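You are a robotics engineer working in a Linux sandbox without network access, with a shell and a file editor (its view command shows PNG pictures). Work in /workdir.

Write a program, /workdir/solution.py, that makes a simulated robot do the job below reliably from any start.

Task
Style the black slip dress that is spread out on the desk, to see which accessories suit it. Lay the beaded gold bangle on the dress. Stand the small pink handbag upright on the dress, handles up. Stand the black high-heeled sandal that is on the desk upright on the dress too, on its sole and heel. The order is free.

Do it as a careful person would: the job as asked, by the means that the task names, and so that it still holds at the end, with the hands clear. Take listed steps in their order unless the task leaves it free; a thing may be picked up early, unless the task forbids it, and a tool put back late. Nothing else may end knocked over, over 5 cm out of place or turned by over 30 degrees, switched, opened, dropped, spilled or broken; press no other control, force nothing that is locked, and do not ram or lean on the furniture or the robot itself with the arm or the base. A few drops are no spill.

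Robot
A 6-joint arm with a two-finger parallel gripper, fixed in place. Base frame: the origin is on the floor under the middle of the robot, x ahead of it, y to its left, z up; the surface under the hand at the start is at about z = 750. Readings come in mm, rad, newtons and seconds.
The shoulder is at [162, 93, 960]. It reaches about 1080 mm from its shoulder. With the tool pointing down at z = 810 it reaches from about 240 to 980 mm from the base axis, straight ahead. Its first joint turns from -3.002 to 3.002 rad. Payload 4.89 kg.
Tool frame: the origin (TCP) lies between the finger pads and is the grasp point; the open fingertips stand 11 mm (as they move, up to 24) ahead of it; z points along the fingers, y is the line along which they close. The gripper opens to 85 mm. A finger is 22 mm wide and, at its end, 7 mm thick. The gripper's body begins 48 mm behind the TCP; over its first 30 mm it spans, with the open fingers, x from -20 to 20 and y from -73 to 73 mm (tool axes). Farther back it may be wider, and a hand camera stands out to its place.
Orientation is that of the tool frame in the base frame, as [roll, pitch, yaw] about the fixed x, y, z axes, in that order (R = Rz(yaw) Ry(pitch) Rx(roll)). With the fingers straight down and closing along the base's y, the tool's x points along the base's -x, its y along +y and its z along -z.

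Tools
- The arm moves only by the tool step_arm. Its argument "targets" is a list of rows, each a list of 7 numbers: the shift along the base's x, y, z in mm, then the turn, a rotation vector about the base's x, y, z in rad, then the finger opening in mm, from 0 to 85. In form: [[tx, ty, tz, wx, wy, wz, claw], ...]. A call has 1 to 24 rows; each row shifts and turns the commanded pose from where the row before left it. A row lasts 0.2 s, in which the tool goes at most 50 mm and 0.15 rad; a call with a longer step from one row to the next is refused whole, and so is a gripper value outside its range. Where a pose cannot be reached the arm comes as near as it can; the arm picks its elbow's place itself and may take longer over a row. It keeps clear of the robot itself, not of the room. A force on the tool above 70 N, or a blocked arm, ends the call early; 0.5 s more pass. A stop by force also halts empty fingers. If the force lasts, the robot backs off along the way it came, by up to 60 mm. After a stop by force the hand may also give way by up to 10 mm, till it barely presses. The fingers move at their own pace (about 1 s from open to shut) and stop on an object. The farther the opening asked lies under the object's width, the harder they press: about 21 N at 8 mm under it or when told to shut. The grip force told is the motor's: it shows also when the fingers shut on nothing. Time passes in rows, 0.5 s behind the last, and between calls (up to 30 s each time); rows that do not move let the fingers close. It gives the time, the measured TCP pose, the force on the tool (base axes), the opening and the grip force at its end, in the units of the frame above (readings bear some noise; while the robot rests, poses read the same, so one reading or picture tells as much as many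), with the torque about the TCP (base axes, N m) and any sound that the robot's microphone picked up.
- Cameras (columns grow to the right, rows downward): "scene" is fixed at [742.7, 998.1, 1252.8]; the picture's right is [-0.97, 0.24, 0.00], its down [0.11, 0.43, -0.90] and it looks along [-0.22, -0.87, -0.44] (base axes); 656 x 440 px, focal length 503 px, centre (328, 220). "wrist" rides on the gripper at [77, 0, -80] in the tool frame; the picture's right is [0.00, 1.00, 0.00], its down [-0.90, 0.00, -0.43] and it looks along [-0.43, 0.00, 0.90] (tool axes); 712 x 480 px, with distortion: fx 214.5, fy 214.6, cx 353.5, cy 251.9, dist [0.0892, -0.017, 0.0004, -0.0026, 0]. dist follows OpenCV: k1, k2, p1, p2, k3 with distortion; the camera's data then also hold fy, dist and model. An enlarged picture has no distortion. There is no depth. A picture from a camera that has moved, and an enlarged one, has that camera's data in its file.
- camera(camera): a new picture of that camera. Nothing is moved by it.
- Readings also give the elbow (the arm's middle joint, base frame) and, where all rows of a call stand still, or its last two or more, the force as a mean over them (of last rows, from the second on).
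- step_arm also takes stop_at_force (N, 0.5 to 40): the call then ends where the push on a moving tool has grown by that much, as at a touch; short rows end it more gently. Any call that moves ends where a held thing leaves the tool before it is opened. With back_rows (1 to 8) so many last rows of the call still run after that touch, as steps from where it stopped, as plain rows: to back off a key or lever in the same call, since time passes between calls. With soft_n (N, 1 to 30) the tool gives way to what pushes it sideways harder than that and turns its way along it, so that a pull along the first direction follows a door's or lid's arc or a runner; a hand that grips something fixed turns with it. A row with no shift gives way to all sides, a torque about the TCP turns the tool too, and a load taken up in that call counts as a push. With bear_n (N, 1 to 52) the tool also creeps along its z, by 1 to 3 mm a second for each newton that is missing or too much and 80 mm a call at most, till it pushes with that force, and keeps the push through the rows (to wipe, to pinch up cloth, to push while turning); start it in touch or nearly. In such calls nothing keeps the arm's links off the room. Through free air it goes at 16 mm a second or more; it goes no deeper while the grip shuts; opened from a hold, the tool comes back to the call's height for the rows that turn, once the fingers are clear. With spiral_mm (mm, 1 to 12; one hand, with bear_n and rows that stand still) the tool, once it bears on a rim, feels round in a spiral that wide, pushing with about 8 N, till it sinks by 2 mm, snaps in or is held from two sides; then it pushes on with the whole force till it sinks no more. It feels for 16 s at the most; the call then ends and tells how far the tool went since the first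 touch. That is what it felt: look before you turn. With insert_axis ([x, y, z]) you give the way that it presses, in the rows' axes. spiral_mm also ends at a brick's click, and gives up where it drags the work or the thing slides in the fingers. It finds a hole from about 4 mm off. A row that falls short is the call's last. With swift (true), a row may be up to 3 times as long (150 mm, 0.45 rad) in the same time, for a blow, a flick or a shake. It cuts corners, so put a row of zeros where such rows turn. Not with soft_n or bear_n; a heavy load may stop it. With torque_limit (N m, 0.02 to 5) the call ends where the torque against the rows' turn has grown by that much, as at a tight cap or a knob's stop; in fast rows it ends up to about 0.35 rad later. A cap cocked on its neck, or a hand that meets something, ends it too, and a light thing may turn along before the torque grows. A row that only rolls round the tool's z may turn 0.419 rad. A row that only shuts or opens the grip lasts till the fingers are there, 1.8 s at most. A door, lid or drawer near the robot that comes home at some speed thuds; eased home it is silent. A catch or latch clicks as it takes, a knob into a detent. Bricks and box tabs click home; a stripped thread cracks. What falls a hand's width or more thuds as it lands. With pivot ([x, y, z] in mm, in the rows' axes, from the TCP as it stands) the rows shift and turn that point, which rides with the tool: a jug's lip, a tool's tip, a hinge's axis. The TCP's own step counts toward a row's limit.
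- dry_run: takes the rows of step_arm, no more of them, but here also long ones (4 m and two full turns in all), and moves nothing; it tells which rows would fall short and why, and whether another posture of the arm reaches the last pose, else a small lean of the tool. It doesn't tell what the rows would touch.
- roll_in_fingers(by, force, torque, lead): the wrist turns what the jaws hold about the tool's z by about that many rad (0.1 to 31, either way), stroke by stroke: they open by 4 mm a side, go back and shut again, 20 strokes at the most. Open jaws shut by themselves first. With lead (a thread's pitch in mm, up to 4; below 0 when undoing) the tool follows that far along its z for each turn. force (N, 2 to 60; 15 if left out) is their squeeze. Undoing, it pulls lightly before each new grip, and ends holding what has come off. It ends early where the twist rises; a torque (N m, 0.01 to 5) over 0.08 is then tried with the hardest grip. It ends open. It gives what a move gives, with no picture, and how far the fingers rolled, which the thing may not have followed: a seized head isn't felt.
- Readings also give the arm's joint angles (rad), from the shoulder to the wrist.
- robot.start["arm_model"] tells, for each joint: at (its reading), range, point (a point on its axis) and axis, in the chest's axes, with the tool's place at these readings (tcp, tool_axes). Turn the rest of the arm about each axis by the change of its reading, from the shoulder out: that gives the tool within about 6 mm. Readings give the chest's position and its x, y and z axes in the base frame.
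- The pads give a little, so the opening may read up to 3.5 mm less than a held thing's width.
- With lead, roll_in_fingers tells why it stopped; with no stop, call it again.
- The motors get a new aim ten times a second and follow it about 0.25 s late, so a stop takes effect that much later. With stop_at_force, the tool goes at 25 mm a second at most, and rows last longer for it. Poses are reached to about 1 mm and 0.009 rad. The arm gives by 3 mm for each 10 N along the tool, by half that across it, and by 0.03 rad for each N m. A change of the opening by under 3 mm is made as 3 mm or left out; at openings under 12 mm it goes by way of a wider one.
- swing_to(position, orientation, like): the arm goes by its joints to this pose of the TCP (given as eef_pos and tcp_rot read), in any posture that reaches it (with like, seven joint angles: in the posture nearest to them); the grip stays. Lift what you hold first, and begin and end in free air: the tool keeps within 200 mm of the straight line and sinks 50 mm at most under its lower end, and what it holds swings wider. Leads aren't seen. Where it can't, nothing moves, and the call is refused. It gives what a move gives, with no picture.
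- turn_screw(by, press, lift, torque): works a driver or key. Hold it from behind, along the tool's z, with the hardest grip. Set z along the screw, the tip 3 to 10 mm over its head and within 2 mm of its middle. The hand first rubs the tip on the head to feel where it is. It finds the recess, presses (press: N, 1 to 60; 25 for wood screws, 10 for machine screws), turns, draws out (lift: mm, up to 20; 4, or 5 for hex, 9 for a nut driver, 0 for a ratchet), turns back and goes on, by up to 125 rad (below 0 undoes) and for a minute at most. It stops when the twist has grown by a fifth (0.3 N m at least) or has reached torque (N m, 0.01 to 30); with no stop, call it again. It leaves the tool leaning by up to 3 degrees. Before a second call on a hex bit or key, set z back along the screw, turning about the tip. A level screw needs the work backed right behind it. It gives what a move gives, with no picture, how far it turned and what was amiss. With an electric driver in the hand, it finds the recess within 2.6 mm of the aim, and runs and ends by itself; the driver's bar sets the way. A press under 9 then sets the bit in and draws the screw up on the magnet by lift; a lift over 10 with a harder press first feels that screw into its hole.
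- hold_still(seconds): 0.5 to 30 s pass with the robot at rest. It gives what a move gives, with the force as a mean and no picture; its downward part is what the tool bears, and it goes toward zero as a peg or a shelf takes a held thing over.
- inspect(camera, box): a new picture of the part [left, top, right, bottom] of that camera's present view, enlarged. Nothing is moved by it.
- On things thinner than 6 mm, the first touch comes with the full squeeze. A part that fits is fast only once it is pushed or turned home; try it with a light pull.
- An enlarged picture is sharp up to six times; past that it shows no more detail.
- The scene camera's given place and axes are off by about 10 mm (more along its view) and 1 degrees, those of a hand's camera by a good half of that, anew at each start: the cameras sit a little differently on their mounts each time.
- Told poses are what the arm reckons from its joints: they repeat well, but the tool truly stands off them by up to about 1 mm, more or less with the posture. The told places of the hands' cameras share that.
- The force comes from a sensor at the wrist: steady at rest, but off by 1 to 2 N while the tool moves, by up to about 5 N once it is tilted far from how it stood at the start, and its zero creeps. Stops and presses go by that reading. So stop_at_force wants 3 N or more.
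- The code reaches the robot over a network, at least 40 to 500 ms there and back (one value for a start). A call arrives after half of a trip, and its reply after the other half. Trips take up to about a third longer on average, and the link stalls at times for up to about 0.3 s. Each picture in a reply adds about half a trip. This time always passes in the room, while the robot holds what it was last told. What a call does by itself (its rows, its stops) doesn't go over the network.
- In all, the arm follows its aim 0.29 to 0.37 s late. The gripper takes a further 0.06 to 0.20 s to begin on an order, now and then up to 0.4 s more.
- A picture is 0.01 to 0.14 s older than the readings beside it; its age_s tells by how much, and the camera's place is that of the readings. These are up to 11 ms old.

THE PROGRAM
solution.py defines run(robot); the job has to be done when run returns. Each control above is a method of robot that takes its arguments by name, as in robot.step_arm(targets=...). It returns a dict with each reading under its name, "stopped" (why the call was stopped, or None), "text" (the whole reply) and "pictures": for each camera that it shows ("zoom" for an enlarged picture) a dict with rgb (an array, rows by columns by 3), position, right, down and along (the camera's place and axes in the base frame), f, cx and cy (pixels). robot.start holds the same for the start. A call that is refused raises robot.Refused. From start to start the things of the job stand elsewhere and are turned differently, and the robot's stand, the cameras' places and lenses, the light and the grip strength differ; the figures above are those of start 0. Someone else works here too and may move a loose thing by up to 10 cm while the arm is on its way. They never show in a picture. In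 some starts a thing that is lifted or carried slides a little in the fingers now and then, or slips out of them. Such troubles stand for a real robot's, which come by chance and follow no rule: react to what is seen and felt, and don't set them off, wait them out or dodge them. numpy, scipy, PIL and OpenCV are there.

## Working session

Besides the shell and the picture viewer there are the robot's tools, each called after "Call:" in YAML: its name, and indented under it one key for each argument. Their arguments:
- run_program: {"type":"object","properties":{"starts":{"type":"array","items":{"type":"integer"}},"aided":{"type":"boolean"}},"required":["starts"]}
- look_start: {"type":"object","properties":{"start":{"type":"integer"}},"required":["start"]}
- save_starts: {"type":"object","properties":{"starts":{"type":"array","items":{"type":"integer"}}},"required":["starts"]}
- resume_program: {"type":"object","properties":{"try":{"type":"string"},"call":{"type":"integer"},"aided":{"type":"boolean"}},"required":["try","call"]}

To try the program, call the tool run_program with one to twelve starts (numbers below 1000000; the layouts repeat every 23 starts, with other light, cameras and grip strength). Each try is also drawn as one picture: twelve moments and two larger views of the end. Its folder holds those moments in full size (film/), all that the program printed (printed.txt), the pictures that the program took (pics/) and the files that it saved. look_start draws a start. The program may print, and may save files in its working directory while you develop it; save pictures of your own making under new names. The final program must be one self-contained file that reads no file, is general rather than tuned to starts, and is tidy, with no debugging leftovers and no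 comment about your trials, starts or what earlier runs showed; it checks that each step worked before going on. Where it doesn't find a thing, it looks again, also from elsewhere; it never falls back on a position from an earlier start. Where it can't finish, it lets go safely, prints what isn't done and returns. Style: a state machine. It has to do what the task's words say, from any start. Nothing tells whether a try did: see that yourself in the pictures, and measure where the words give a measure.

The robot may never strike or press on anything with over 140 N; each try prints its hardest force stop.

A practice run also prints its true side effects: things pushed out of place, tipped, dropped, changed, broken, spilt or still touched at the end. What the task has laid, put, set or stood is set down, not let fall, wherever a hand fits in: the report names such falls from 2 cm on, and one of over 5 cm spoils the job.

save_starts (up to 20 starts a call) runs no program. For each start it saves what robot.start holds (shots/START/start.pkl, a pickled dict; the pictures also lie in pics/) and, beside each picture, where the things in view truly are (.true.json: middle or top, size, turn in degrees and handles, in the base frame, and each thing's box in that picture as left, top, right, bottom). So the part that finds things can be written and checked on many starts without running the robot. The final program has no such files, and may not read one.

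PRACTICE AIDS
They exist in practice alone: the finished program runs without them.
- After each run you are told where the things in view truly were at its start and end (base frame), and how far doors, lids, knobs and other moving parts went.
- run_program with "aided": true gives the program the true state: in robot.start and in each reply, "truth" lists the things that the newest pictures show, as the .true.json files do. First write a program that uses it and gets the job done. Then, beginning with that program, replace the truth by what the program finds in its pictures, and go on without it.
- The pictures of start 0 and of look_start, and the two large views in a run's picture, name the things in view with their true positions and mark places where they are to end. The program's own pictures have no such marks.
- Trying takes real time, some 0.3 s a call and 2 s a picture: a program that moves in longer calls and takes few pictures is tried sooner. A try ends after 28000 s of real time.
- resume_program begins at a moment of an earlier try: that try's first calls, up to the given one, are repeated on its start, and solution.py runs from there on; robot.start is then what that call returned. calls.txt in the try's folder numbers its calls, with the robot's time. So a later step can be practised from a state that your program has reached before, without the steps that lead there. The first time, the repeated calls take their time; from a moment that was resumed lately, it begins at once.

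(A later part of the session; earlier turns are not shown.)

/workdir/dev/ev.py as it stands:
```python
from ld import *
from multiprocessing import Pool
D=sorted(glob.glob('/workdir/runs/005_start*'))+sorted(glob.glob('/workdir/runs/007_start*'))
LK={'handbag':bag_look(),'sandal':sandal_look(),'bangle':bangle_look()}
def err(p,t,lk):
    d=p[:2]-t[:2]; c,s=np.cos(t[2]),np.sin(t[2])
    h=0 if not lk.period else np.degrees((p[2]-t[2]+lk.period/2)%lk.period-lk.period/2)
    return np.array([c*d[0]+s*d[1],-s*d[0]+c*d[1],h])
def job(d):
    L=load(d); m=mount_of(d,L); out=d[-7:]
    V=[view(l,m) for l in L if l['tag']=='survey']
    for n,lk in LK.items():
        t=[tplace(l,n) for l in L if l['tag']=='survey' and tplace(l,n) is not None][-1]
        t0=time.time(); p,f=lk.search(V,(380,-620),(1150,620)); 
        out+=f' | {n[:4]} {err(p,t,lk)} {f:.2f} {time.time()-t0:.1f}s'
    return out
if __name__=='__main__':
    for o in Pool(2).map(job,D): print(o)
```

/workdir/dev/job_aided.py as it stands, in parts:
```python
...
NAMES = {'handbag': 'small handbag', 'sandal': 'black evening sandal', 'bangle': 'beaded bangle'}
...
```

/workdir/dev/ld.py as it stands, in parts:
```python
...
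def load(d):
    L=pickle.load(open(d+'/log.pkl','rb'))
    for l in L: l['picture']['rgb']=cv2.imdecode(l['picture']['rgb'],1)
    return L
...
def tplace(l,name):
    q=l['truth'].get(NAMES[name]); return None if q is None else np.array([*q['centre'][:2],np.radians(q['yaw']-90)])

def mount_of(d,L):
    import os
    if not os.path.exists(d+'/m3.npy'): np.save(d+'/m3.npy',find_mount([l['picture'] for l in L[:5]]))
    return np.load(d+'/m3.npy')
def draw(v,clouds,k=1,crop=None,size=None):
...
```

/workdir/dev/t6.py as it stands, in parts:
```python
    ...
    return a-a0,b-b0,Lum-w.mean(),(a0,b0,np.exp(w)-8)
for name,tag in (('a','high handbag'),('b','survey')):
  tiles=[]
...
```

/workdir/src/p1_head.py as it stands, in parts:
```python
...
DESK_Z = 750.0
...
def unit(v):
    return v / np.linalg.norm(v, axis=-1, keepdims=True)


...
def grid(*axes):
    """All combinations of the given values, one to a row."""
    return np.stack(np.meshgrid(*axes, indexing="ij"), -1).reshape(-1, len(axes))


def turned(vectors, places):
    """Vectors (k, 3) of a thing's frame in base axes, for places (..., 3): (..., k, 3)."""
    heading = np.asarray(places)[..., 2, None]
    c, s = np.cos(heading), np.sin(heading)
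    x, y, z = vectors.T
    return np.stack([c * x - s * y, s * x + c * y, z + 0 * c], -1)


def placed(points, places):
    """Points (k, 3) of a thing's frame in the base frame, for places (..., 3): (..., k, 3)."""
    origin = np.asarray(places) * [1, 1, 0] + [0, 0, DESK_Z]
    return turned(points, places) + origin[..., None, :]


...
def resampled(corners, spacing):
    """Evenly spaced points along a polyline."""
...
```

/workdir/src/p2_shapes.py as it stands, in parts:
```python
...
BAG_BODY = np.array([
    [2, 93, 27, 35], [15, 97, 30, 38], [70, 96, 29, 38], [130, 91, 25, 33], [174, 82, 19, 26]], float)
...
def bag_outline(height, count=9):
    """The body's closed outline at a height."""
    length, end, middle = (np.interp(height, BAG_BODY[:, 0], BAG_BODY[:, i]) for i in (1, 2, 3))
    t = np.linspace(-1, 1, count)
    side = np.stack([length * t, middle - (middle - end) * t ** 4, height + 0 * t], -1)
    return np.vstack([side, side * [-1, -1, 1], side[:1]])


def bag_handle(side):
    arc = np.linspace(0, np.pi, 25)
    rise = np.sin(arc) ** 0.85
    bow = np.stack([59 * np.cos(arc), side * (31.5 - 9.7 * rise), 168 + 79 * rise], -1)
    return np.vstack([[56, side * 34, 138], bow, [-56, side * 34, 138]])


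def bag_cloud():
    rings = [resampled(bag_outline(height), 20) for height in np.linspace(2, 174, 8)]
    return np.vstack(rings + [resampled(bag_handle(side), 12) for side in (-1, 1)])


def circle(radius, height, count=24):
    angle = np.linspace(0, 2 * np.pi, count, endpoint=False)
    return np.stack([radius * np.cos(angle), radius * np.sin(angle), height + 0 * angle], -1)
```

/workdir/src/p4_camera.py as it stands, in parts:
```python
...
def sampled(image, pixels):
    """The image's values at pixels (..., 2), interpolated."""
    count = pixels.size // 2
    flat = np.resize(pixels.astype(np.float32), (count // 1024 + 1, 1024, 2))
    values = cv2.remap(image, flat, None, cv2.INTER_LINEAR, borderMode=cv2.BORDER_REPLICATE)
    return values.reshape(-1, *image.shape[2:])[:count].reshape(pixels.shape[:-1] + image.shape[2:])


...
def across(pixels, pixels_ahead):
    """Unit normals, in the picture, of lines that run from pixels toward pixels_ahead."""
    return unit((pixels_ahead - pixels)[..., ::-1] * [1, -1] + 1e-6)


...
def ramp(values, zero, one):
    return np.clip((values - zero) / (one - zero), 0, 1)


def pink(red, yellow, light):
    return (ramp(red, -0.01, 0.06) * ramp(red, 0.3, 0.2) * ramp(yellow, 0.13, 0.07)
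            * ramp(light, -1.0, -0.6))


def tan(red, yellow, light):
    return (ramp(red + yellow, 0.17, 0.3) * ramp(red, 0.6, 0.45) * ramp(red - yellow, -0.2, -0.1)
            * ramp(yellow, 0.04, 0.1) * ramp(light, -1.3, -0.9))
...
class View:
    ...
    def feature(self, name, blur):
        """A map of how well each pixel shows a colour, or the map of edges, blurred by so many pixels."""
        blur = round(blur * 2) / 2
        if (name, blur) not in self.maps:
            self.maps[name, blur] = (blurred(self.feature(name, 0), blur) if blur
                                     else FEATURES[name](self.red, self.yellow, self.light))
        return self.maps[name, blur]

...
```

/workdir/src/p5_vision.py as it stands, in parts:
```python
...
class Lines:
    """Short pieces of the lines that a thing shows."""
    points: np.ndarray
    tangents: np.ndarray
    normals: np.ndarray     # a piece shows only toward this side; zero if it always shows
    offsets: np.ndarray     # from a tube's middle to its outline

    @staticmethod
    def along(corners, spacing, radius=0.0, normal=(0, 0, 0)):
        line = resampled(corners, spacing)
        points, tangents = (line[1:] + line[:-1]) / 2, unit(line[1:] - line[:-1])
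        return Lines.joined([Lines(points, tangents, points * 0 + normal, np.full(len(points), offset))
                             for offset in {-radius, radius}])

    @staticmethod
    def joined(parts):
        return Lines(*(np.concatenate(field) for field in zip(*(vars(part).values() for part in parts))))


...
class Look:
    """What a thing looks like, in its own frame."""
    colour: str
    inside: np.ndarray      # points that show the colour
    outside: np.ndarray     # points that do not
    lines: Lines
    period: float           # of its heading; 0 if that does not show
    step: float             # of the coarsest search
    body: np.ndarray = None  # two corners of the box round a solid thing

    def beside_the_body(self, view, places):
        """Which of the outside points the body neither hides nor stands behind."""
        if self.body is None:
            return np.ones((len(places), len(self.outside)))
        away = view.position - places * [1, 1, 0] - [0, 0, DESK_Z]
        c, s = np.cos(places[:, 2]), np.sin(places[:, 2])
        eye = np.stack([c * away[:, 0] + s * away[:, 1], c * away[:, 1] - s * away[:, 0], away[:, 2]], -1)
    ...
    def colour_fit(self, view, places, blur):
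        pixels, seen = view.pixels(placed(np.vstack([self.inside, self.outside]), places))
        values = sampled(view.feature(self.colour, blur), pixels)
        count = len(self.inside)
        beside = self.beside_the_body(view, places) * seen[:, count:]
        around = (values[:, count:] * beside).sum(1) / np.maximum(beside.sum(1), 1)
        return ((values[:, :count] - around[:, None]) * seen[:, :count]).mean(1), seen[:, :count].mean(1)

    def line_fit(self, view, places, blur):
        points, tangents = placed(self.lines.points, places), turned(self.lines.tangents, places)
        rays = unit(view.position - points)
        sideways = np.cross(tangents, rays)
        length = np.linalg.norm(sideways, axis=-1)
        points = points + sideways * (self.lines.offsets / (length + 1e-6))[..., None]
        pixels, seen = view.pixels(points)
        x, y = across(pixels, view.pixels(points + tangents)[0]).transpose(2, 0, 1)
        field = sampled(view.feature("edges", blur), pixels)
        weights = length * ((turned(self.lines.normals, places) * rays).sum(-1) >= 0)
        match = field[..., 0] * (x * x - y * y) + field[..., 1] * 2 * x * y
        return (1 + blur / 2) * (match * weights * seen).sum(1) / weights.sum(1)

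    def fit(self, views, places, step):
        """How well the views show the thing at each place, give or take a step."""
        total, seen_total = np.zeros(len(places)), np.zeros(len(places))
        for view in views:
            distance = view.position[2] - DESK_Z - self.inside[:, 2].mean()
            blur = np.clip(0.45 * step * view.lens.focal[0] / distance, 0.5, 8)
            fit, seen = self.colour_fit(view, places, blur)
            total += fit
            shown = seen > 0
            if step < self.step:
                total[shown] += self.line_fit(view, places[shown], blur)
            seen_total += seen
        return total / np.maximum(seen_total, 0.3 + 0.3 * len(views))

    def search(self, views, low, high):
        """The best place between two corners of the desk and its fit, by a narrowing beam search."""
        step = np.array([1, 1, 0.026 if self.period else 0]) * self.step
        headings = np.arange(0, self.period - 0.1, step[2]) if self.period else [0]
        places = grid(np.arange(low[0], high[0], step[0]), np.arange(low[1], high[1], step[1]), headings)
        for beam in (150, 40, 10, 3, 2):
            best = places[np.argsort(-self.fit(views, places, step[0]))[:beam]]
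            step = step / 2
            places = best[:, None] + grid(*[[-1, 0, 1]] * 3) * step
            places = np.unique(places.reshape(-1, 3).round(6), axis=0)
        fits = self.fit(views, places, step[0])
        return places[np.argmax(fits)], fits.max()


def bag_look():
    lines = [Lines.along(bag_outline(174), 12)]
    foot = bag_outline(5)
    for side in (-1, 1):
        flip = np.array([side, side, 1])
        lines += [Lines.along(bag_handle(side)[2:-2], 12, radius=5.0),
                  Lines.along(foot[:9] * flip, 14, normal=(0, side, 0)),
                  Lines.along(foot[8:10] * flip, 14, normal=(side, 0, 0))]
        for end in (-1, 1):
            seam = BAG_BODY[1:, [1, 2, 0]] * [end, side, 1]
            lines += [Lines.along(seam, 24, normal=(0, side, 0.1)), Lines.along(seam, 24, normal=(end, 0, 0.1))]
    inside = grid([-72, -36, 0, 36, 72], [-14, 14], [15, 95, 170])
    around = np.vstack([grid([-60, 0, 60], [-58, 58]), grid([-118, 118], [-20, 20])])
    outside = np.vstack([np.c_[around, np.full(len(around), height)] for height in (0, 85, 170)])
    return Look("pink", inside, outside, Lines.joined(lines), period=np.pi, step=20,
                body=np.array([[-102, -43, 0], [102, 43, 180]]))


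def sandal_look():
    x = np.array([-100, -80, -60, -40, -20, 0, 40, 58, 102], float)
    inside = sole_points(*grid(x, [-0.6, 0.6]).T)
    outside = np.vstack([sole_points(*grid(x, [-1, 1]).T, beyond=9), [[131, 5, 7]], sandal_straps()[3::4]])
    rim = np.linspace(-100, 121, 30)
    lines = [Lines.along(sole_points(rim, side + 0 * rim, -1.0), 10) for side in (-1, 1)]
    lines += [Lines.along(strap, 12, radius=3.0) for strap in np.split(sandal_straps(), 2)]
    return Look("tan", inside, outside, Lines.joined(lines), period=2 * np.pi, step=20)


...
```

View /workdir/v/a.png

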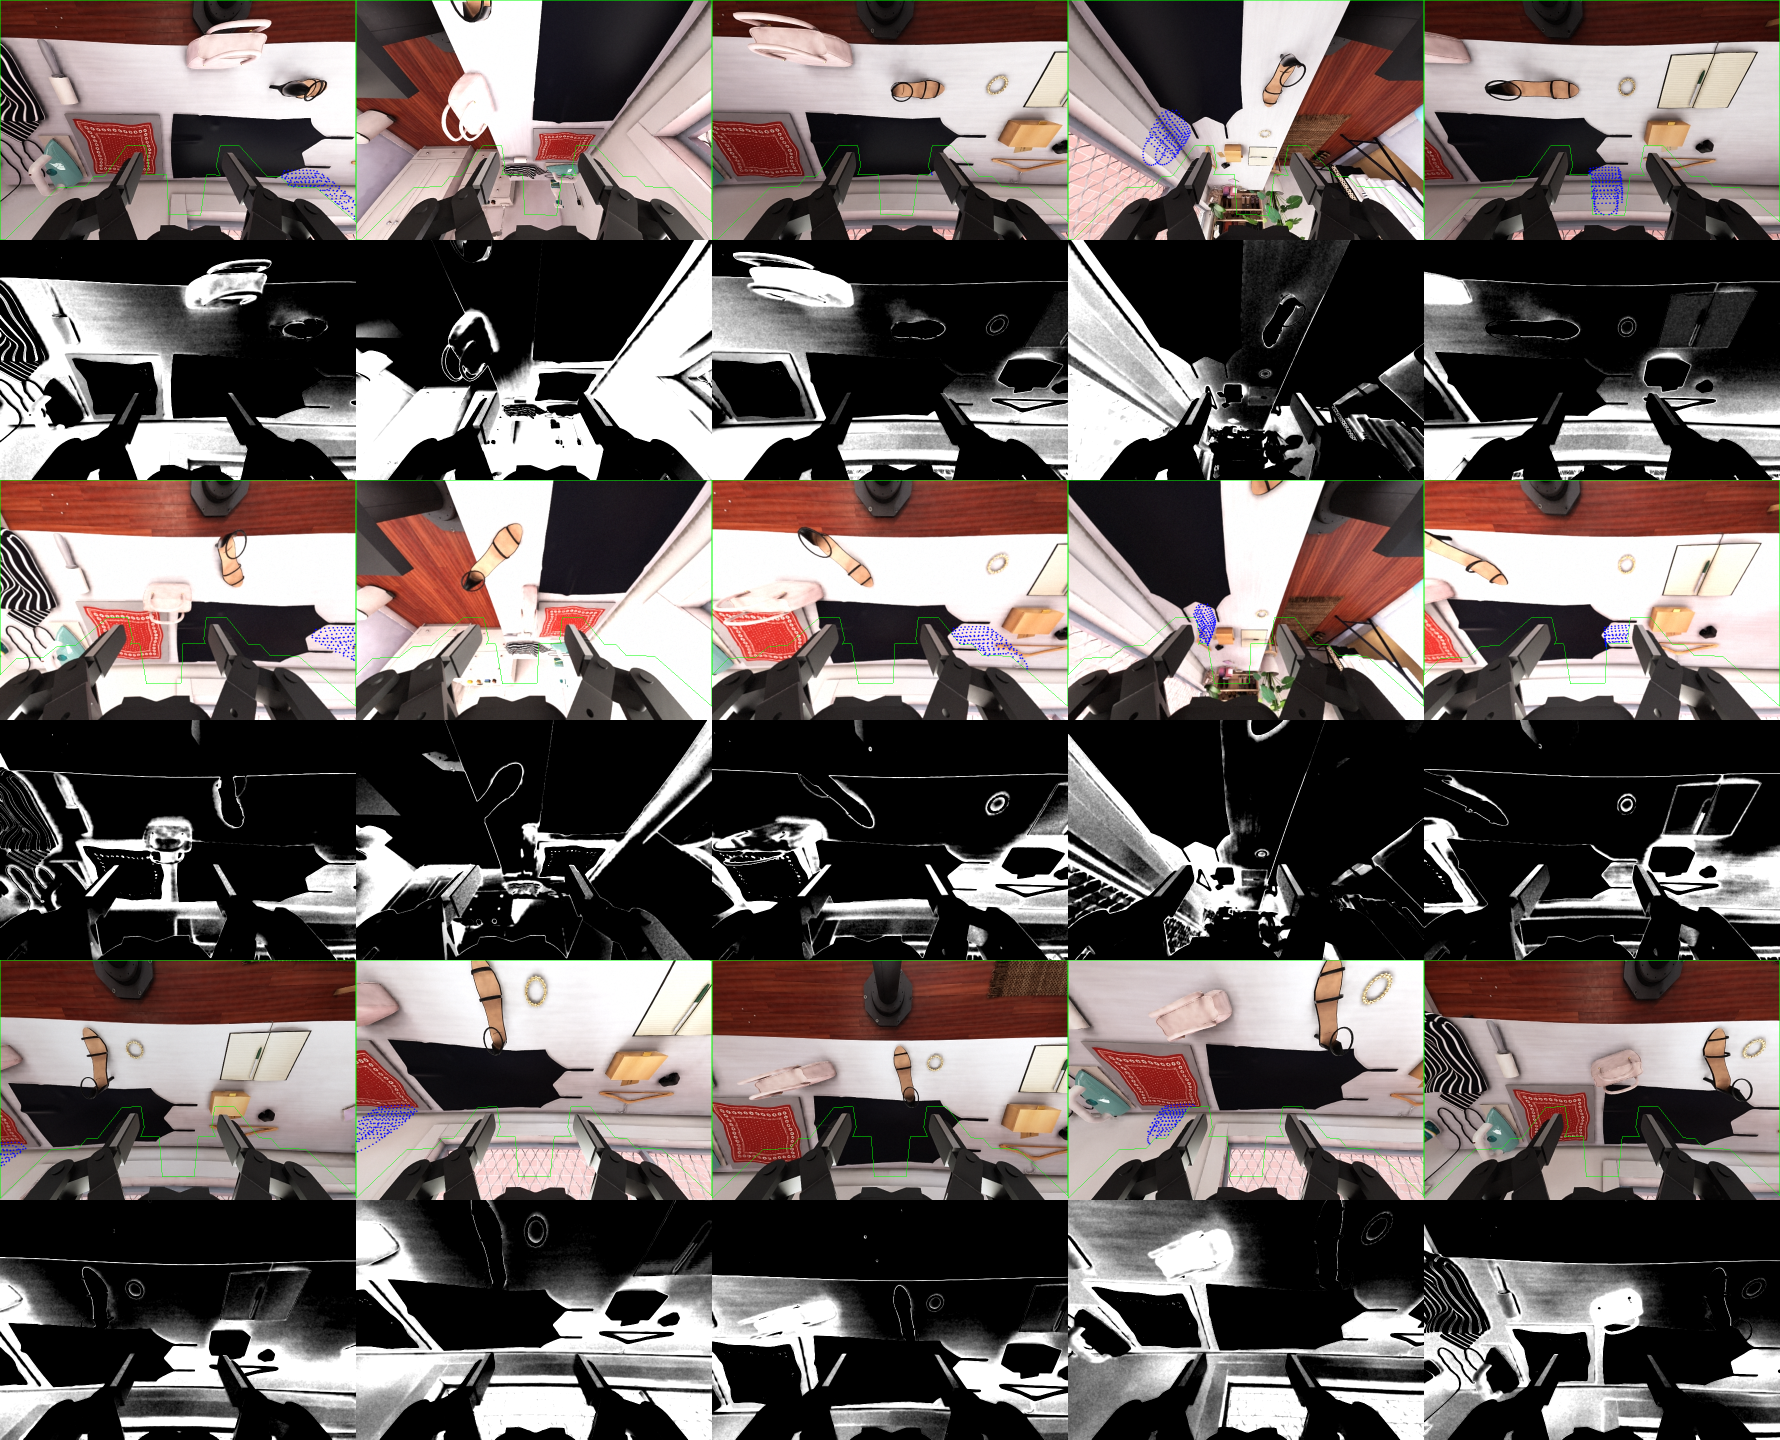

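```bash
cd /workdir; python3 - <<'E'
s=open('src/p5_vision.py').read()
a=s.index('    def line_fit'); b=s.index('def bag_look')
s=s[:a]+'''    def line_fit(self, view, places, blur):
        lines = self.lines.thinned(3 if len(places) > 500 else 1)
        points, tangents = placed(lines.points, places), turned(lines.tangents, places)
        rays = unit(view.position - points)
        sideways = np.cross(tangents, rays)
        length = np.linalg.norm(sideways, axis=-1)
        points = points + sideways * (lines.offsets / (length + 1e-6))[..., None]
        pixels, seen = view.pixels(points)
        x, y = across(pixels, view.pixels(points + tangents)[0]).transpose(2, 0, 1)
        field = sampled(view.feature("edges", blur), pixels)
        weights = length * ((turned(lines.normals, places) * rays).sum(-1) >= 0)
        match = field[..., 0] * (x * x - y * y) + field[..., 1] * 2 * x * y
        return (1 + blur / 2) * (match * weights * seen).sum(1) / weights.sum(1)

    def fit(self, views, places, step, with_lines=True):
        """How well the views show the thing at each place, give or take a step: 0 to about 1."""
        total, seen_total = np.zeros(len(places)), np.zeros(len(places))
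        for view in views:
            distance = view.position[2] - DESK_Z - self.inside[:, 2].mean()
            blur = np.clip(0.45 * step * view.lens.focal[0] / distance, 0.5, 8)
            fit, seen = self.colour_fit(view, places, blur)
            total += self.colour_share * fit
            if with_lines:
                total[seen > 0] += 2 * (1 - self.colour_share) * self.line_fit(view, places[seen > 0], blur)
            seen_total += seen
        return total / np.maximum(seen_total, 0.3 + 0.3 * len(views))

    def search(self, views, low, high):
        """The best place between two corners of the desk and its fit, by a narrowing beam search."""
        step = np.array([1, 1, 0.0175 if self.period else 0]) * self.step
        headings = np.arange(0, self.period - 0.1, step[2]) if self.period else [0]
        places = grid(np.arange(low[0], high[0], step[0]), np.arange(low[1], high[1], step[1]), headings)
        places = places[np.argsort(-self.fit(views, places, step[0], with_lines=False))[:self.shortlist]]
        for beam in (100, 15, 4, 2):
            best = places[np.argsort(-self.fit(views, places, step[0]))[:beam]]
            step = step / 2
            places = best[:, None] + grid(*[[-1, 0, 1]] * 3) * step
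            places = np.unique(places.reshape(-1, 3).round(6), axis=0)
        fits = self.fit(views, places, step[0])
        return places[np.argmax(fits)], fits.max()


'''+s[b:]
s=s.replace('''    @staticmethod
    def joined(''','''    def thinned(self, factor):
        return Lines(*(field[::factor] for field in vars(self).values()))

    @staticmethod
    def joined(''')
s=s.replace('''    step: float             # of the coarsest search
''','''    step: float = 15.0      # of the coarsest search
    colour_share: float = 0.6
    shortlist: int = 1000   # how many places the colour alone picks out
''')
s=s.replace('period=np.pi, step=20,','period=np.pi, colour_share=0.2, shortlist=12000,').replace('period=2 * np.pi, step=20','period=2 * np.pi')
open('src/p5_vision.py','w').write(s)
E
cd dev; sed -i 's/(1150,620)/(1050,620)/' ev.py; python3 ev.py
```

```text
_start0 | hand [ 3.9 -0.1 -0.7] 0.68 3.1s | sand [ 2.3  1.1 -0.4] 0.82 2.0s | bang [ 4.8 -0.5  0. ] 0.94 0.2s
_start1 | hand [ 0.4 -2.4  0.5] 0.61 2.9s | sand [ 4.7  4.7 -0.2] 0.89 1.7s | bang [3.  0.9 0. ] 0.80 0.2s
_start4 | hand [ 6.3  0.6 -0.3] 0.75 2.8s | sand [1.8 3.5 0.7] 0.88 1.7s | bang [ 4.3 -1.3  0. ] 0.95 0.2s
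_start5 | hand [ 0.5 -6.2 -0.6] 0.47 3.1s | sand [-3.1  1.7 -0.3] 0.83 2.0s | bang [-2.6  5.4  0. ] 0.92 0.2s
_start7 | hand [-0.8 -8.   0.5] 0.66 2.8s | sand [3.7 4.6 0.5] 0.85 1.8s | bang [ 2.7 -2.9  0. ] 0.95 0.2s
_start9 | hand [ 3.5  1.5 -0.8] 0.71 2.9s | sand [ 0.6  1.2 -0.1] 1.08 1.7s | bang [-1.3  3.3  0. ] 1.11 0.2s
start23 | hand [-0.8 -2.9 -0.7] 0.79 3.0s | sand [ 0.5 -0.  -1.3] 0.77 1.8s | bang [5.7 2.5 0. ] 0.93 0.2s
start24 | hand [-0.4 -0.4  0.5] 0.65 3.1s | sand [ 1.   0.9 -1.1] 0.84 1.7s | bang [-0.  -2.4  0. ] 0.79 0.2s
start25 | hand [3.8 0.2 1.9] 0.68 3.2s | sand [ 3.7 -2.4  0.8] 0.96 1.7s | bang [ 3.1 -3.1  0. ] 1.02 0.2s
start26 | hand [-1.9  2.6 -0.3] 0.73 3.1s | sand [-4.2  1.9 -0.2] 0.91 1.7s | bang [2.5 6.6 0. ] 0.98 0.2s
start27 | hand [-2.5  1.4 -0.3] 0.76 2.9s | sand [6.4 4.7 0.7] 0.83 1.8s | bang [ 5.6 -1.8  0. ] 1.07 0.2s
start28 | hand [ 2.3 -2.4 -0.6] 0.85 3.1s | sand [-2.2 -0.2  0.6] 1.04 1.8s | bang [1.9 6.  0. ] 1.04 0.2s
start29 | hand [-1.5  0.5  0.2] 0.70 2.9s | sand [1.7 4.  0.4] 0.87 1.7s | bang [-5.  -2.1  0. ] 1.13 0.2s
start30 | hand [ 2.2 -1.9 -0.5] 0.69 2.8s | sand [ 2.9  1.3 -0.4] 0.78 1.8s | bang [-1.7 -3.1  0. ] 1.00 0.2s
start31 | hand [ 4.4  3.  -0.3] 0.66 2.8s | sand [ 6.7 -0.8  0.6] 0.79 1.7s | bang [-8.7 -0.3  0. ] 0.70 0.2s
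start32 | hand [-3.9 -0.5 -0.8] 0.85 2.9s | sand [ 0.4 -5.4 -1.1] 1.12 1.7s | bang [-4.7 -4.1  0. ] 0.96 0.2s
start33 | hand [-0.  -1.6  1.1] 0.68 2.9s | sand [ 2.2  0.  -1. ] 0.88 1.7s | bang [ 0.7 -0.4  0. ] 1.13 0.2s
start34 | hand [3.7 0.5 0.1] 0.75 2.9s | sand [-2.   0.8 -1. ] 1.02 1.6s | bang [-0.1 -2.3  0. ] 0.96 0.2s
```

```bash
cd /workdir/dev; cat > ev2.py <<'E'
from ev import *
def job(d):
    L=load(d); m=mount_of(d,L); R=[]; rng=np.random.default_rng(0)
    for l in L:
        w=l['tag'].split()
        if len(w)<2 or w[0] not in ('before','high','hover','at','left','after'): continue
        n=w[1]; t=tplace(l,n)
        if t is None or l['truth'][NAMES[n]]['tilt']>8: continue
        v=view(l,m); c=t[:2]+rng.uniform(-60,60,2)
        t0=time.time(); p,f=LK[n].search([v],c-130,c+130); dt=time.time()-t0
        fn=np.nan
        if w[0] in('before','after','high'):
            c=t[:2]+[0,-300 if t[1]>0 else 300]; fn=LK[n].search([v],c-130,c+130)[1]
        R.append((d[-7:],n,w[0],err(p,t,LK[n]),f,fn,dt))
    return R
if __name__=='__main__':
    R=sum(Pool(2).map(job,D),[]); pickle.dump(R,open('ev2.pkl','wb'))
    np.set_printoptions(precision=2)
    for n in LK:
        for tag in ('before','high','hover','at','left','after'):
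            r=[x for x in R if x[1]==n and x[2]==tag]; e=np.array([x[3] for x in r]); f=np.array([x[4] for x in r]); fn=np.array([x[5] for x in r])
            bad=np.linalg.norm(e,axis=1)>15
            print(n,tag,len(r),'mean',e[~bad].mean(0),'sd',e[~bad].std(0),'max',abs(e[~bad]).max(0),'fit',np.percentile(f[~bad],[0,50]),'null',np.percentile(fn,[50,100]),'t%.1f'%np.mean([x[6] for x in r]))
            for x,b in zip(r,bad):
                if b: print('    BAD',x[0],x[3],round(x[4],2))
E
python3 ev2.py
```

```text
handbag before 14 mean [ 0.95  0.06 -0.09] sd [3.92 1.61 0.56] max [12.7   3.84  0.96] fit [0.79 0.9 ] null [0.37 0.57] t0.2
handbag high 20 mean [ 2.24 -0.25 -0.47] sd [3.36 2.   1.05] max [10.76  7.15  3.74] fit [0.71 0.88] null [0.36 0.59] t0.2
handbag hover 20 mean [-0.33 -0.28  0.26] sd [4.21 1.94 1.03] max [11.6   6.73  2.48] fit [0.59 0.9 ] null [nan nan] t0.2
    BAD _start0 [14.48  6.02  1.18] 0.81
handbag at 20 mean [1.13 0.11 0.35] sd [2.69 1.05 1.03] max [6.42 3.35 4.  ] fit [0.72 0.9 ] null [nan nan] t0.2
handbag left 20 mean [ 2.83 -0.08  0.32] sd [5.51 0.88 0.98] max [14.65  1.75  2.98] fit [0.66 0.97] null [nan nan] t0.2
handbag after 28 mean [ 0.23 -0.91  0.02] sd [3.93 2.6  1.21] max [10.48  6.28  3.16] fit [0.73 0.89] null [0.28 0.34] t0.2
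sandal before 13 mean [1.69 0.37 0.11] sd [2.29 1.88 1.06] max [4.43 2.87 1.9 ] fit [0.97 1.11] null [0.22 0.27] t0.1
sandal high 19 mean [ 0.62  2.05 -0.21] sd [1.62 2.51 0.5 ] max [2.79 5.51 1.1 ] fit [0.84 1.07] null [0.27 0.5 ] t0.1
sandal hover 19 mean [-0.08  1.7  -0.06] sd [1.12 1.19 0.54] max [2.43 3.5  1.1 ] fit [0.88 0.96] null [nan nan] t0.1
sandal at 19 mean [-0.11  1.59 -0.05] sd [2.37 0.54 1.21] max [4.34 2.77 2.22] fit [0.91 1.01] null [nan nan] t0.1
    BAD start23 [ 36.61  -7.11 168.8 ] 0.79
    BAD start24 [ 13.82   1.14 155.86] 0.72
    BAD start25 [  24.87   -1.57 -174.02] 0.77
    BAD start26 [ 28.05  -1.68 178.4 ] 0.78
    BAD start27 [ 35.18  -3.1  174.62] 0.87
    BAD start28 [  43.97   -2.33 -179.86] 0.79
    BAD start30 [  40.67   -4.73 -179.02] 0.78
    BAD start31 [  33.01   -0.19 -179.88] 0.76
    BAD start32 [ 42.97  -4.09 176.6 ] 0.85
    BAD start32 [ 33.36  -3.12 175.52] 0.88
    BAD start33 [ 33.63  -3.33 179.5 ] 0.8
    BAD start34 [ -1.99  -4.13 160.66] 0.9
sandal left 18 mean [-1.19  1.94 -0.13] sd [1.39 1.06 0.5 ] max [3.64 3.4  1.1 ] fit [0.89 0.95] null [nan nan] t0.1
sandal after 24 mean [ 2.23  0.4  -0.29] sd [3.07 2.41 0.46] max [8.68 4.27 1.16] fit [0.86 1.09] null [0.24 0.33] t0.1
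bangle before 11 mean [ 0.27 -1.78  0.  ] sd [3.71 2.16 0.  ] max [7.24 4.49 0.  ] fit [0.95 1.13] null [0.1  0.17] t0.0
bangle high 17 mean [-0.1  -1.04  0.  ] sd [2.64 2.72 0.  ] max [5.96 4.52 0.  ] fit [1.   1.11] null [0.09 0.15] t0.0
bangle hover 17 mean [ 0.32 -0.95  0.  ] sd [2.97 2.71 0.  ] max [5.13 5.41 0.  ] fit [1.03 1.09] null [nan nan] t0.0
bangle at 17 mean [-0.23 -1.05  0.  ] sd [3.05 2.83 0.  ] max [4.46 5.   0.  ] fit [0.9  0.99] null [nan nan] t0.0
bangle left 17 mean [-0.11 -0.15  0.  ] sd [1.72 1.84 0.  ] max [4.96 5.15 0.  ] fit [0.85 0.94] null [nan nan] t0.0
bangle after 22 mean [ 0.63 -0.97  0.  ] sd [2.9 2.7 0. ] max [7.69 5.46 0.  ] fit [0.94 1.19] null [0.25 0.32] t0.0
```

```bash
cd /workdir/dev; cat > t10.py <<'E'
from ev import *
K=3
def plane(kind):
    if kind=='top': u,w=np.meshgrid(np.arange(-120,120,1/K),np.arange(60,-60,-1/K)); return np.stack([u,w,174+0*u],-1),np.array([0,0,1.])
    if kind=='top2': u,w=np.meshgrid(np.arange(-120,120,1/K),np.arange(60,-60,-1/K)); return np.stack([u,w,166+0*u],-1),np.array([0,0,1.])
    s=1 if kind=='s+' else -1
    u,z=np.meshgrid(np.arange(-120,120,1/K),np.arange(270,-15,-1/K)); y=np.interp(z,[2,15,70,130,174,247],[30,33,32,28,23,22]); return np.stack([u,s*y,z],-1),np.array([0,s,0.])
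acc={}
for d in D:
    L=load(d); m=mount_of(d,L)
    for l in L:
        t=tplace(l,'handbag')
        if t is None or l['tag'].startswith('held hand') or np.linalg.norm(l['pose'][:2]-t[:2])>330: continue
        v=view(l,m); eye=turned((v.position-[*t[:2],870])[None],[0,0,-t[2]])[0]; dist=np.linalg.norm(eye)
        if eye[2]<100: continue
        for kind in ('top','top2','s+','s-'):
            P,n=plane(kind)
            if eye@n/dist<(0.9 if kind[0]=='t' else 0.4): continue
            uv,ok=v.pixels(placed(P.reshape(-1,3),t))
            e=np.linalg.norm(v.feature('edges',0),axis=2)
            val=np.c_[sampled(e,uv),sampled(v.light,uv).clip(-.6,.2)]*ok[:,None]
            a=acc.setdefault(kind,[0,0,0]); a[0]+=val.reshape(*P.shape[:2],2); a[1]+=ok.reshape(P.shape[:2]); a[2]+=1
ims={}
for kind,a in acc.items():
    print(kind,a[2]); f=a[0]/np.maximum(a[1],1)[...,None]
    row=[]
    for g in (f[...,0]*600,(f[...,1]+.45)*450):
        im=cv2.cvtColor(g.clip(0,255).astype(np.uint8),cv2.COLOR_GRAY2BGR)
        if kind[0]=='t': pts=[((p[0]+120)*K,(60-p[1])*K) for p in resampled(bag_outline(174),8)]
        else: pts=[((p[0]+120)*K,(270-p[2])*K) for p in np.vstack([resampled(bag_handle(1),8),resampled(BAG_BODY[:,[1,2,0]],10),resampled(BAG_BODY[:,[1,2,0]]*[-1,1,1],10),bag_outline(174),bag_outline(5)])]
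        for p in pts: cv2.circle(im,(int(p[0]),int(p[1])),2,(0,0,255),-1)
        row.append(im)
    ims[kind]=row
cv2.imwrite('/workdir/v/a.png',np.vstack([np.hstack(ims['top']),np.hstack(ims['top2'])]))
cv2.imwrite('/workdir/v/b.png',np.hstack([ims['s+'][0],ims['s-'][0]]))
E
python3 t10.py
```

```text
top 111
top2 111
s- 19
s+ 33
```

View /workdir/v/a.png

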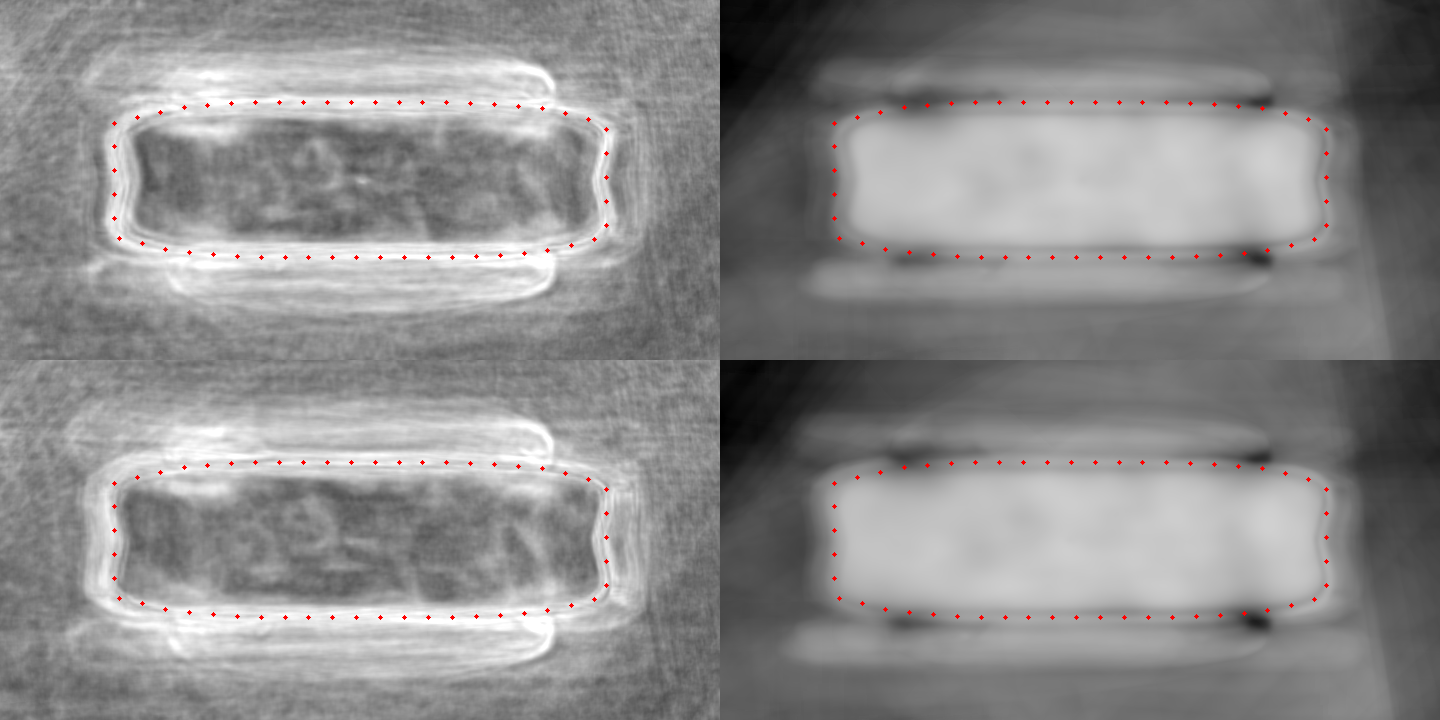

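View /workdir/v/b.png

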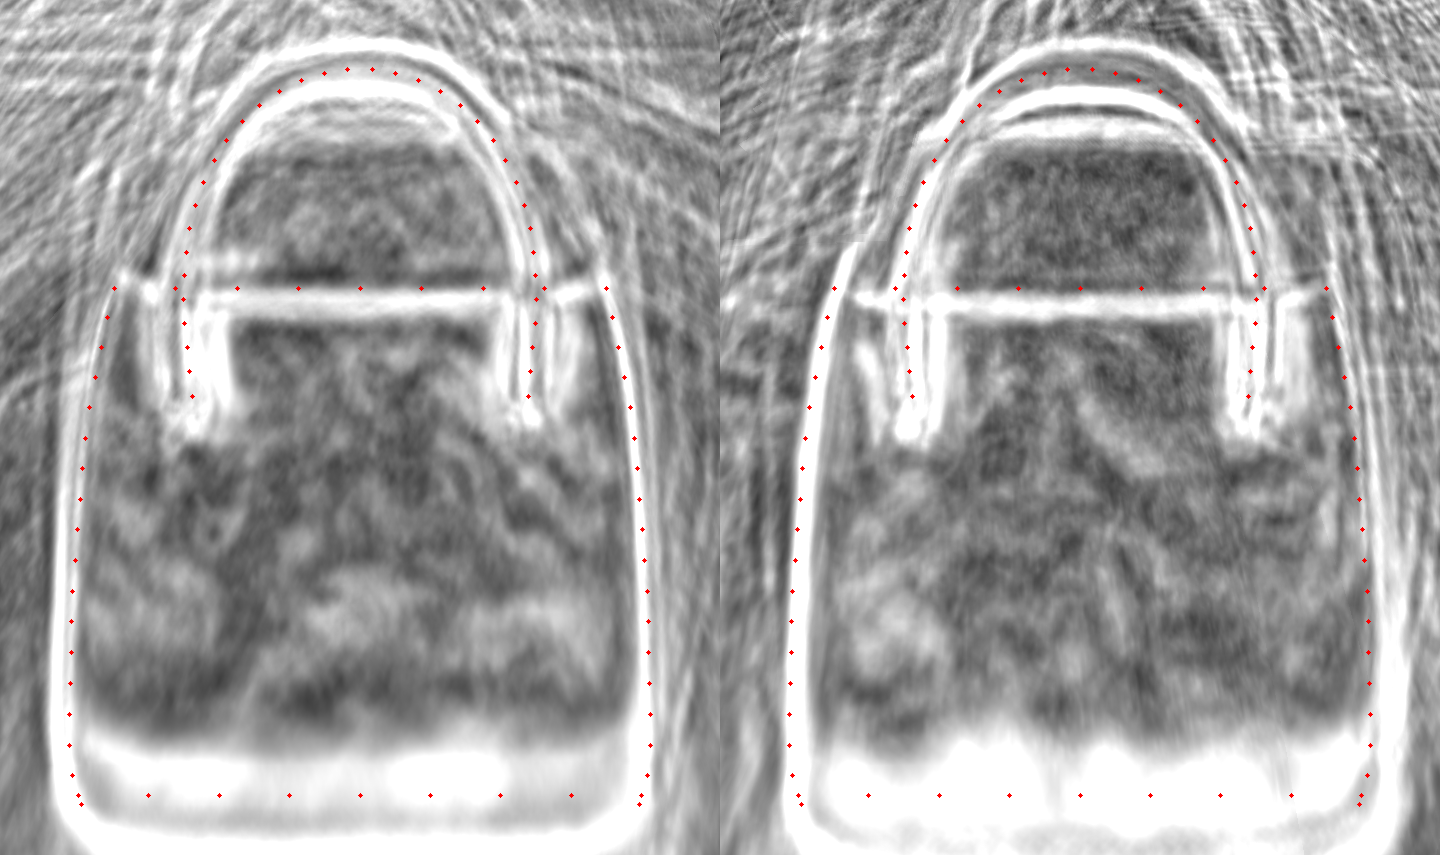

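```bash
cd /workdir; python3 - <<'E'
s=open('src/p5_vision.py').read()
s=s.replace('''    lines = [Lines.along(bag_outline(174), 12)]
    foot = bag_outline(5)
''','''    lines, foot = [], bag_outline(5)
    rim_side = np.array([[-70, 21, 171], [-40, 24.5, 171], [40, 24.5, 171], [70, 21, 171]])
    rim_end = np.array([[81, -17, 174], [78.5, 0, 174], [81, 17, 174]])
''')
s=s.replace('''        lines += [Lines.along(bag_handle(side)[2:-2], 12, radius=5.0),
''','''        lines += [Lines.along(rim_side * flip, 14), Lines.along(rim_end * flip, 2.5),
                  Lines.along(bag_handle(side)[2:-2], 14, radius=5.0),
''')
s=s.replace("Lines.along(foot[8:10] * flip, 14,","Lines.along(foot[8:10] * flip, 8,")
open('src/p5_vision.py','w').write(s)
E
cd dev; python3 ev2.py | grep -v -e sandal -e bangle | head -12; python3 ev.py | cut -c1-45
```

```text
handbag before 14 mean [ 0.09 -0.17  0.18] sd [3.48 1.25 0.61] max [5.76 2.87 1.42] fit [0.72 0.84] null [0.35 0.63] t0.3
handbag high 20 mean [ 0.48  0.23 -0.16] sd [2.8  1.29 0.84] max [9.53 2.89 1.62] fit [0.73 0.91] null [0.34 0.7 ] t0.3
handbag hover 20 mean [ 0.26 -0.01 -0.09] sd [2.82 1.07 0.76] max [5.58 1.83 1.74] fit [0.65 0.93] null [nan nan] t0.3
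handbag at 20 mean [ 0.78  0.17 -0.21] sd [2.26 0.69 0.79] max [4.54 1.45 2.34] fit [0.69 0.86] null [nan nan] t0.3
handbag left 20 mean [-0.86  0.01 -0.01] sd [4.01 0.93 0.87] max [12.8   2.23  1.72] fit [0.66 0.95] null [nan nan] t0.3
handbag after 28 mean [-0.53 -0.71 -0.31] sd [3.41 2.73 1.68] max [7.73 7.61 4.46] fit [0.62 0.81] null [0.29 0.34] t0.3
    BAD start23 [ 36.61  -7.11 168.8 ] 0.79
    BAD start24 [ 13.82   1.14 155.86] 0.72
    BAD start25 [  24.87   -1.57 -174.02] 0.77
    BAD start26 [ 28.05  -1.68 178.4 ] 0.78
    BAD start27 [ 35.18  -3.1  174.62] 0.87
    BAD start28 [  43.97   -2.33 -179.86] 0.79
_start0 | hand [1.1 1.7 1.2] 0.64 5.6s | sand
_start1 | hand [ 1.  -1.6  0.5] 0.58 5.5s | s
_start4 | hand [ 8.8  2.3 -0.3] 0.71 5.9s | s
_start5 | hand [ 2.3 -4.3  0.3] 0.49 5.8s | s
_start7 | hand [-0.1 -6.  -1.4] 0.65 5.6s | s
_start9 | hand [ 4.4  1.9 -1.8] 0.74 5.7s | s
start23 | hand [-4.5  1.8  2.1] 0.75 5.3s | s
start24 | hand [-1.8 -0.6  0.5] 0.65 4.6s | s
start25 | hand [ 4.6 -0.1  1.9] 0.68 5.4s | s
start26 | hand [-2.8  2.4 -0.8] 0.70 5.6s | s
start27 | hand [0.3 0.4 1.5] 0.74 4.7s | sand
start28 | hand [-2.4 -2.5  1.2] 0.81 5.6s | s
start29 | hand [-2.2  1.2  0.2] 0.76 5.5s | s
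start30 | hand [ 2.2 -1.9 -0.9] 0.70 5.6s | s
start31 | hand [ 0.   1.5 -3.1] 0.67 5.4s | s
start32 | hand [-1.8 -0.4 -0.8] 0.77 5.4s | s
start33 | hand [-1.3 -1.6  1.1] 0.66 5.4s | s
start34 | hand [3.1 1.2 0.1] 0.75 5.6s | sand
```

```bash
cd /workdir/dev; cat > t11.py <<'E'
from ev import *
def job(d):
    L=load(d); m=mount_of(d,L); R=[]
    for l in L:
        if l['tag'] not in('before handbag','high handbag'): continue
        t=tplace(l,'handbag'); v=view(l,m)
        for dy in (-330,330):
            c=t[:2]+[0,dy]; p,f=LK['handbag'].search([v],c-130,c+130)
            if f>0.42: 
                im=draw(v,[(placed(bag_cloud(),p),(255,0,0))],crop=250); cv2.putText(im,'%s %.2f'%(d[-7:],f),(2,14),0,.5,(0,255,255),2); R.append((f,im))
    return R
if __name__=='__main__':
    R=sorted(sum(Pool(2).map(job,D),[]),key=lambda x:-x[0]); print(len(R),[round(x[0],2) for x in R])
    T=[x[1] for x in R[:12]]; T+=[T[0]*0]*(12-len(T))
    cv2.imwrite('/workdir/v/a.png',np.vstack([np.hstack(T[:6]),np.hstack(T[6:])]))
E
python3 t11.py
```

```text
13 [np.float64(0.7), np.float64(0.65), np.float64(0.63), np.float64(0.61), np.float64(0.47), np.float64(0.44), np.float64(0.43), np.float64(0.43), np.float64(0.43), np.float64(0.42), np.float64(0.42), np.float64(0.42), np.float64(0.42)]
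```

View /workdir/v/a.png

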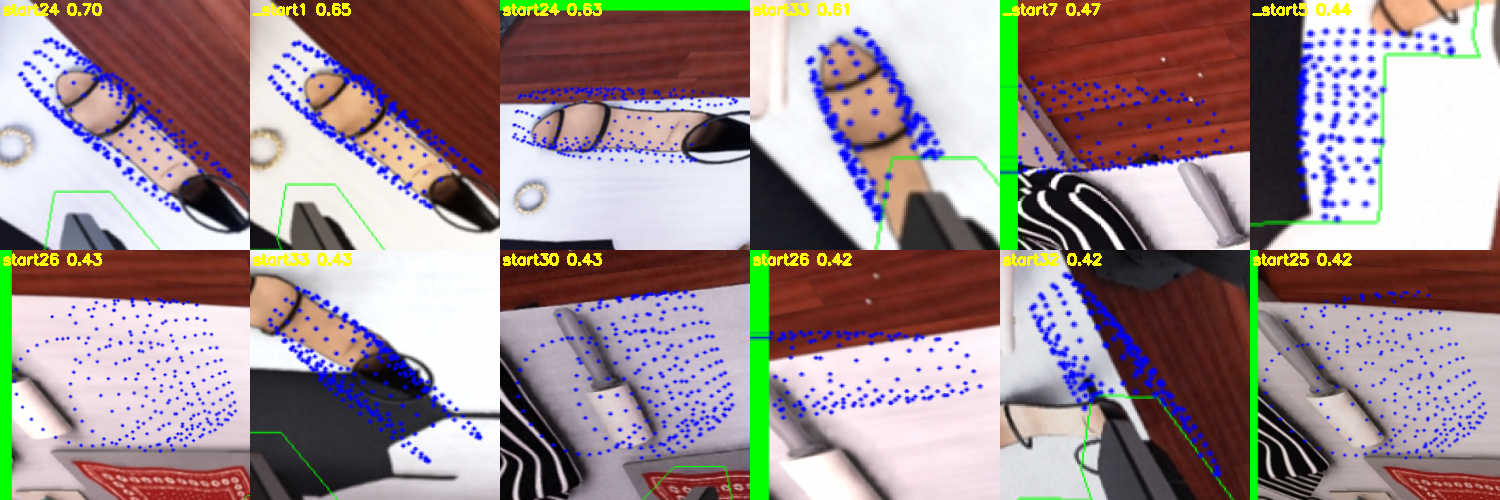

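```bash
cd /workdir; python3 - <<'E'
s=open('src/p4_camera.py').read()
a=s.index('def pink'); b=s.index('def tan')
s=s[:a]+'''def pink(red, yellow, light):
    """Strong light washes the bag's pink out, so only a colour that is not pale counts against it."""
    pale = ramp(red + yellow, 0.36, 0.24) * ramp(yellow, 0.14, 0.08) * ramp(light, -1.1, -0.7)
    return pale * ramp(red, -0.01, 0.06) - 2 * (1 - pale)


'''+s[b:]
open('src/p4_camera.py','w').write(s)
s=open('src/p5_vision.py').read()
s=s.replace("around = (values[:, count:] * beside)","around = (values[:, count:].clip(0) * beside)")
s=s.replace("shortlist=12000","shortlist=6000")
open('src/p5_vision.py','w').write(s)
E
cd dev; python3 t11.py; python3 ev2.py | grep -v -e sandal -e bangle | head -7; python3 ev.py | cut -c1-45
```

```text
5 [np.float64(0.46), np.float64(0.44), np.float64(0.44), np.float64(0.43), np.float64(0.42)]
handbag before 14 mean [-0.31 -0.17  0.25] sd [3.34 1.26 0.85] max [5.76 2.97 2.18] fit [0.72 0.84] null [0.29 0.39] t0.3
handbag high 20 mean [ 0.52  0.2  -0.21] sd [2.81 1.29 0.84] max [9.53 2.89 1.62] fit [0.73 0.91] null [0.28 0.48] t0.3
handbag hover 20 mean [ 0.23 -0.04 -0.05] sd [2.77 1.05 0.74] max [5.58 1.83 1.74] fit [0.65 0.94] null [nan nan] t0.3
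handbag at 20 mean [ 0.71  0.19 -0.21] sd [2.28 0.72 0.79] max [4.54 1.45 2.34] fit [0.69 0.86] null [nan nan] t0.3
handbag left 20 mean [-0.86  0.01 -0.01] sd [4.01 0.93 0.87] max [12.8   2.23  1.72] fit [0.66 0.95] null [nan nan] t0.3
handbag after 28 mean [-0.56 -0.83 -0.21] sd [3.53 2.8  1.56] max [7.73 7.61 3.52] fit [0.62 0.8 ] null [0.11 0.34] t0.3
    BAD start23 [ 36.61  -7.11 168.8 ] 0.79
_start0 | hand [1.1 1.7 1.2] 0.65 4.2s | sand
_start1 | hand [ 1.  -1.6  0.5] 0.58 4.0s | s
_start4 | hand [ 8.8  2.3 -0.3] 0.72 4.0s | s
_start5 | hand [ 2.3 -4.3  0.3] 0.49 4.2s | s
_start7 | hand [-0.1 -6.  -1.4] 0.66 3.9s | s
_start9 | hand [ 4.4  1.9 -1.8] 0.74 4.0s | s
start23 | hand [-4.5  1.8  2.1] 0.75 4.0s | s
start24 | hand [-1.8 -0.6  0.5] 0.65 4.0s | s
start25 | hand [ 4.6 -0.1  1.9] 0.68 4.1s | s
start26 | hand [-2.8  2.4 -0.8] 0.70 4.2s | s
start27 | hand [0.3 0.4 1.5] 0.74 3.9s | sand
start28 | hand [-2.4 -3.4  0.3] 0.82 4.2s | s
start29 | hand [-2.2  1.2  0.2] 0.76 4.1s | s
start30 | hand [ 2.2 -1.9 -0.9] 0.69 4.7s | s
start31 | hand [ 0.   1.5 -3.1] 0.67 4.5s | s
start32 | hand [-1.8 -0.4 -0.8] 0.76 4.1s | s
start33 | hand [-1.3 -1.6  1.1] 0.66 4.6s | s
start34 | hand [3.1 1.2 0.1] 0.75 4.3s | sand
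```

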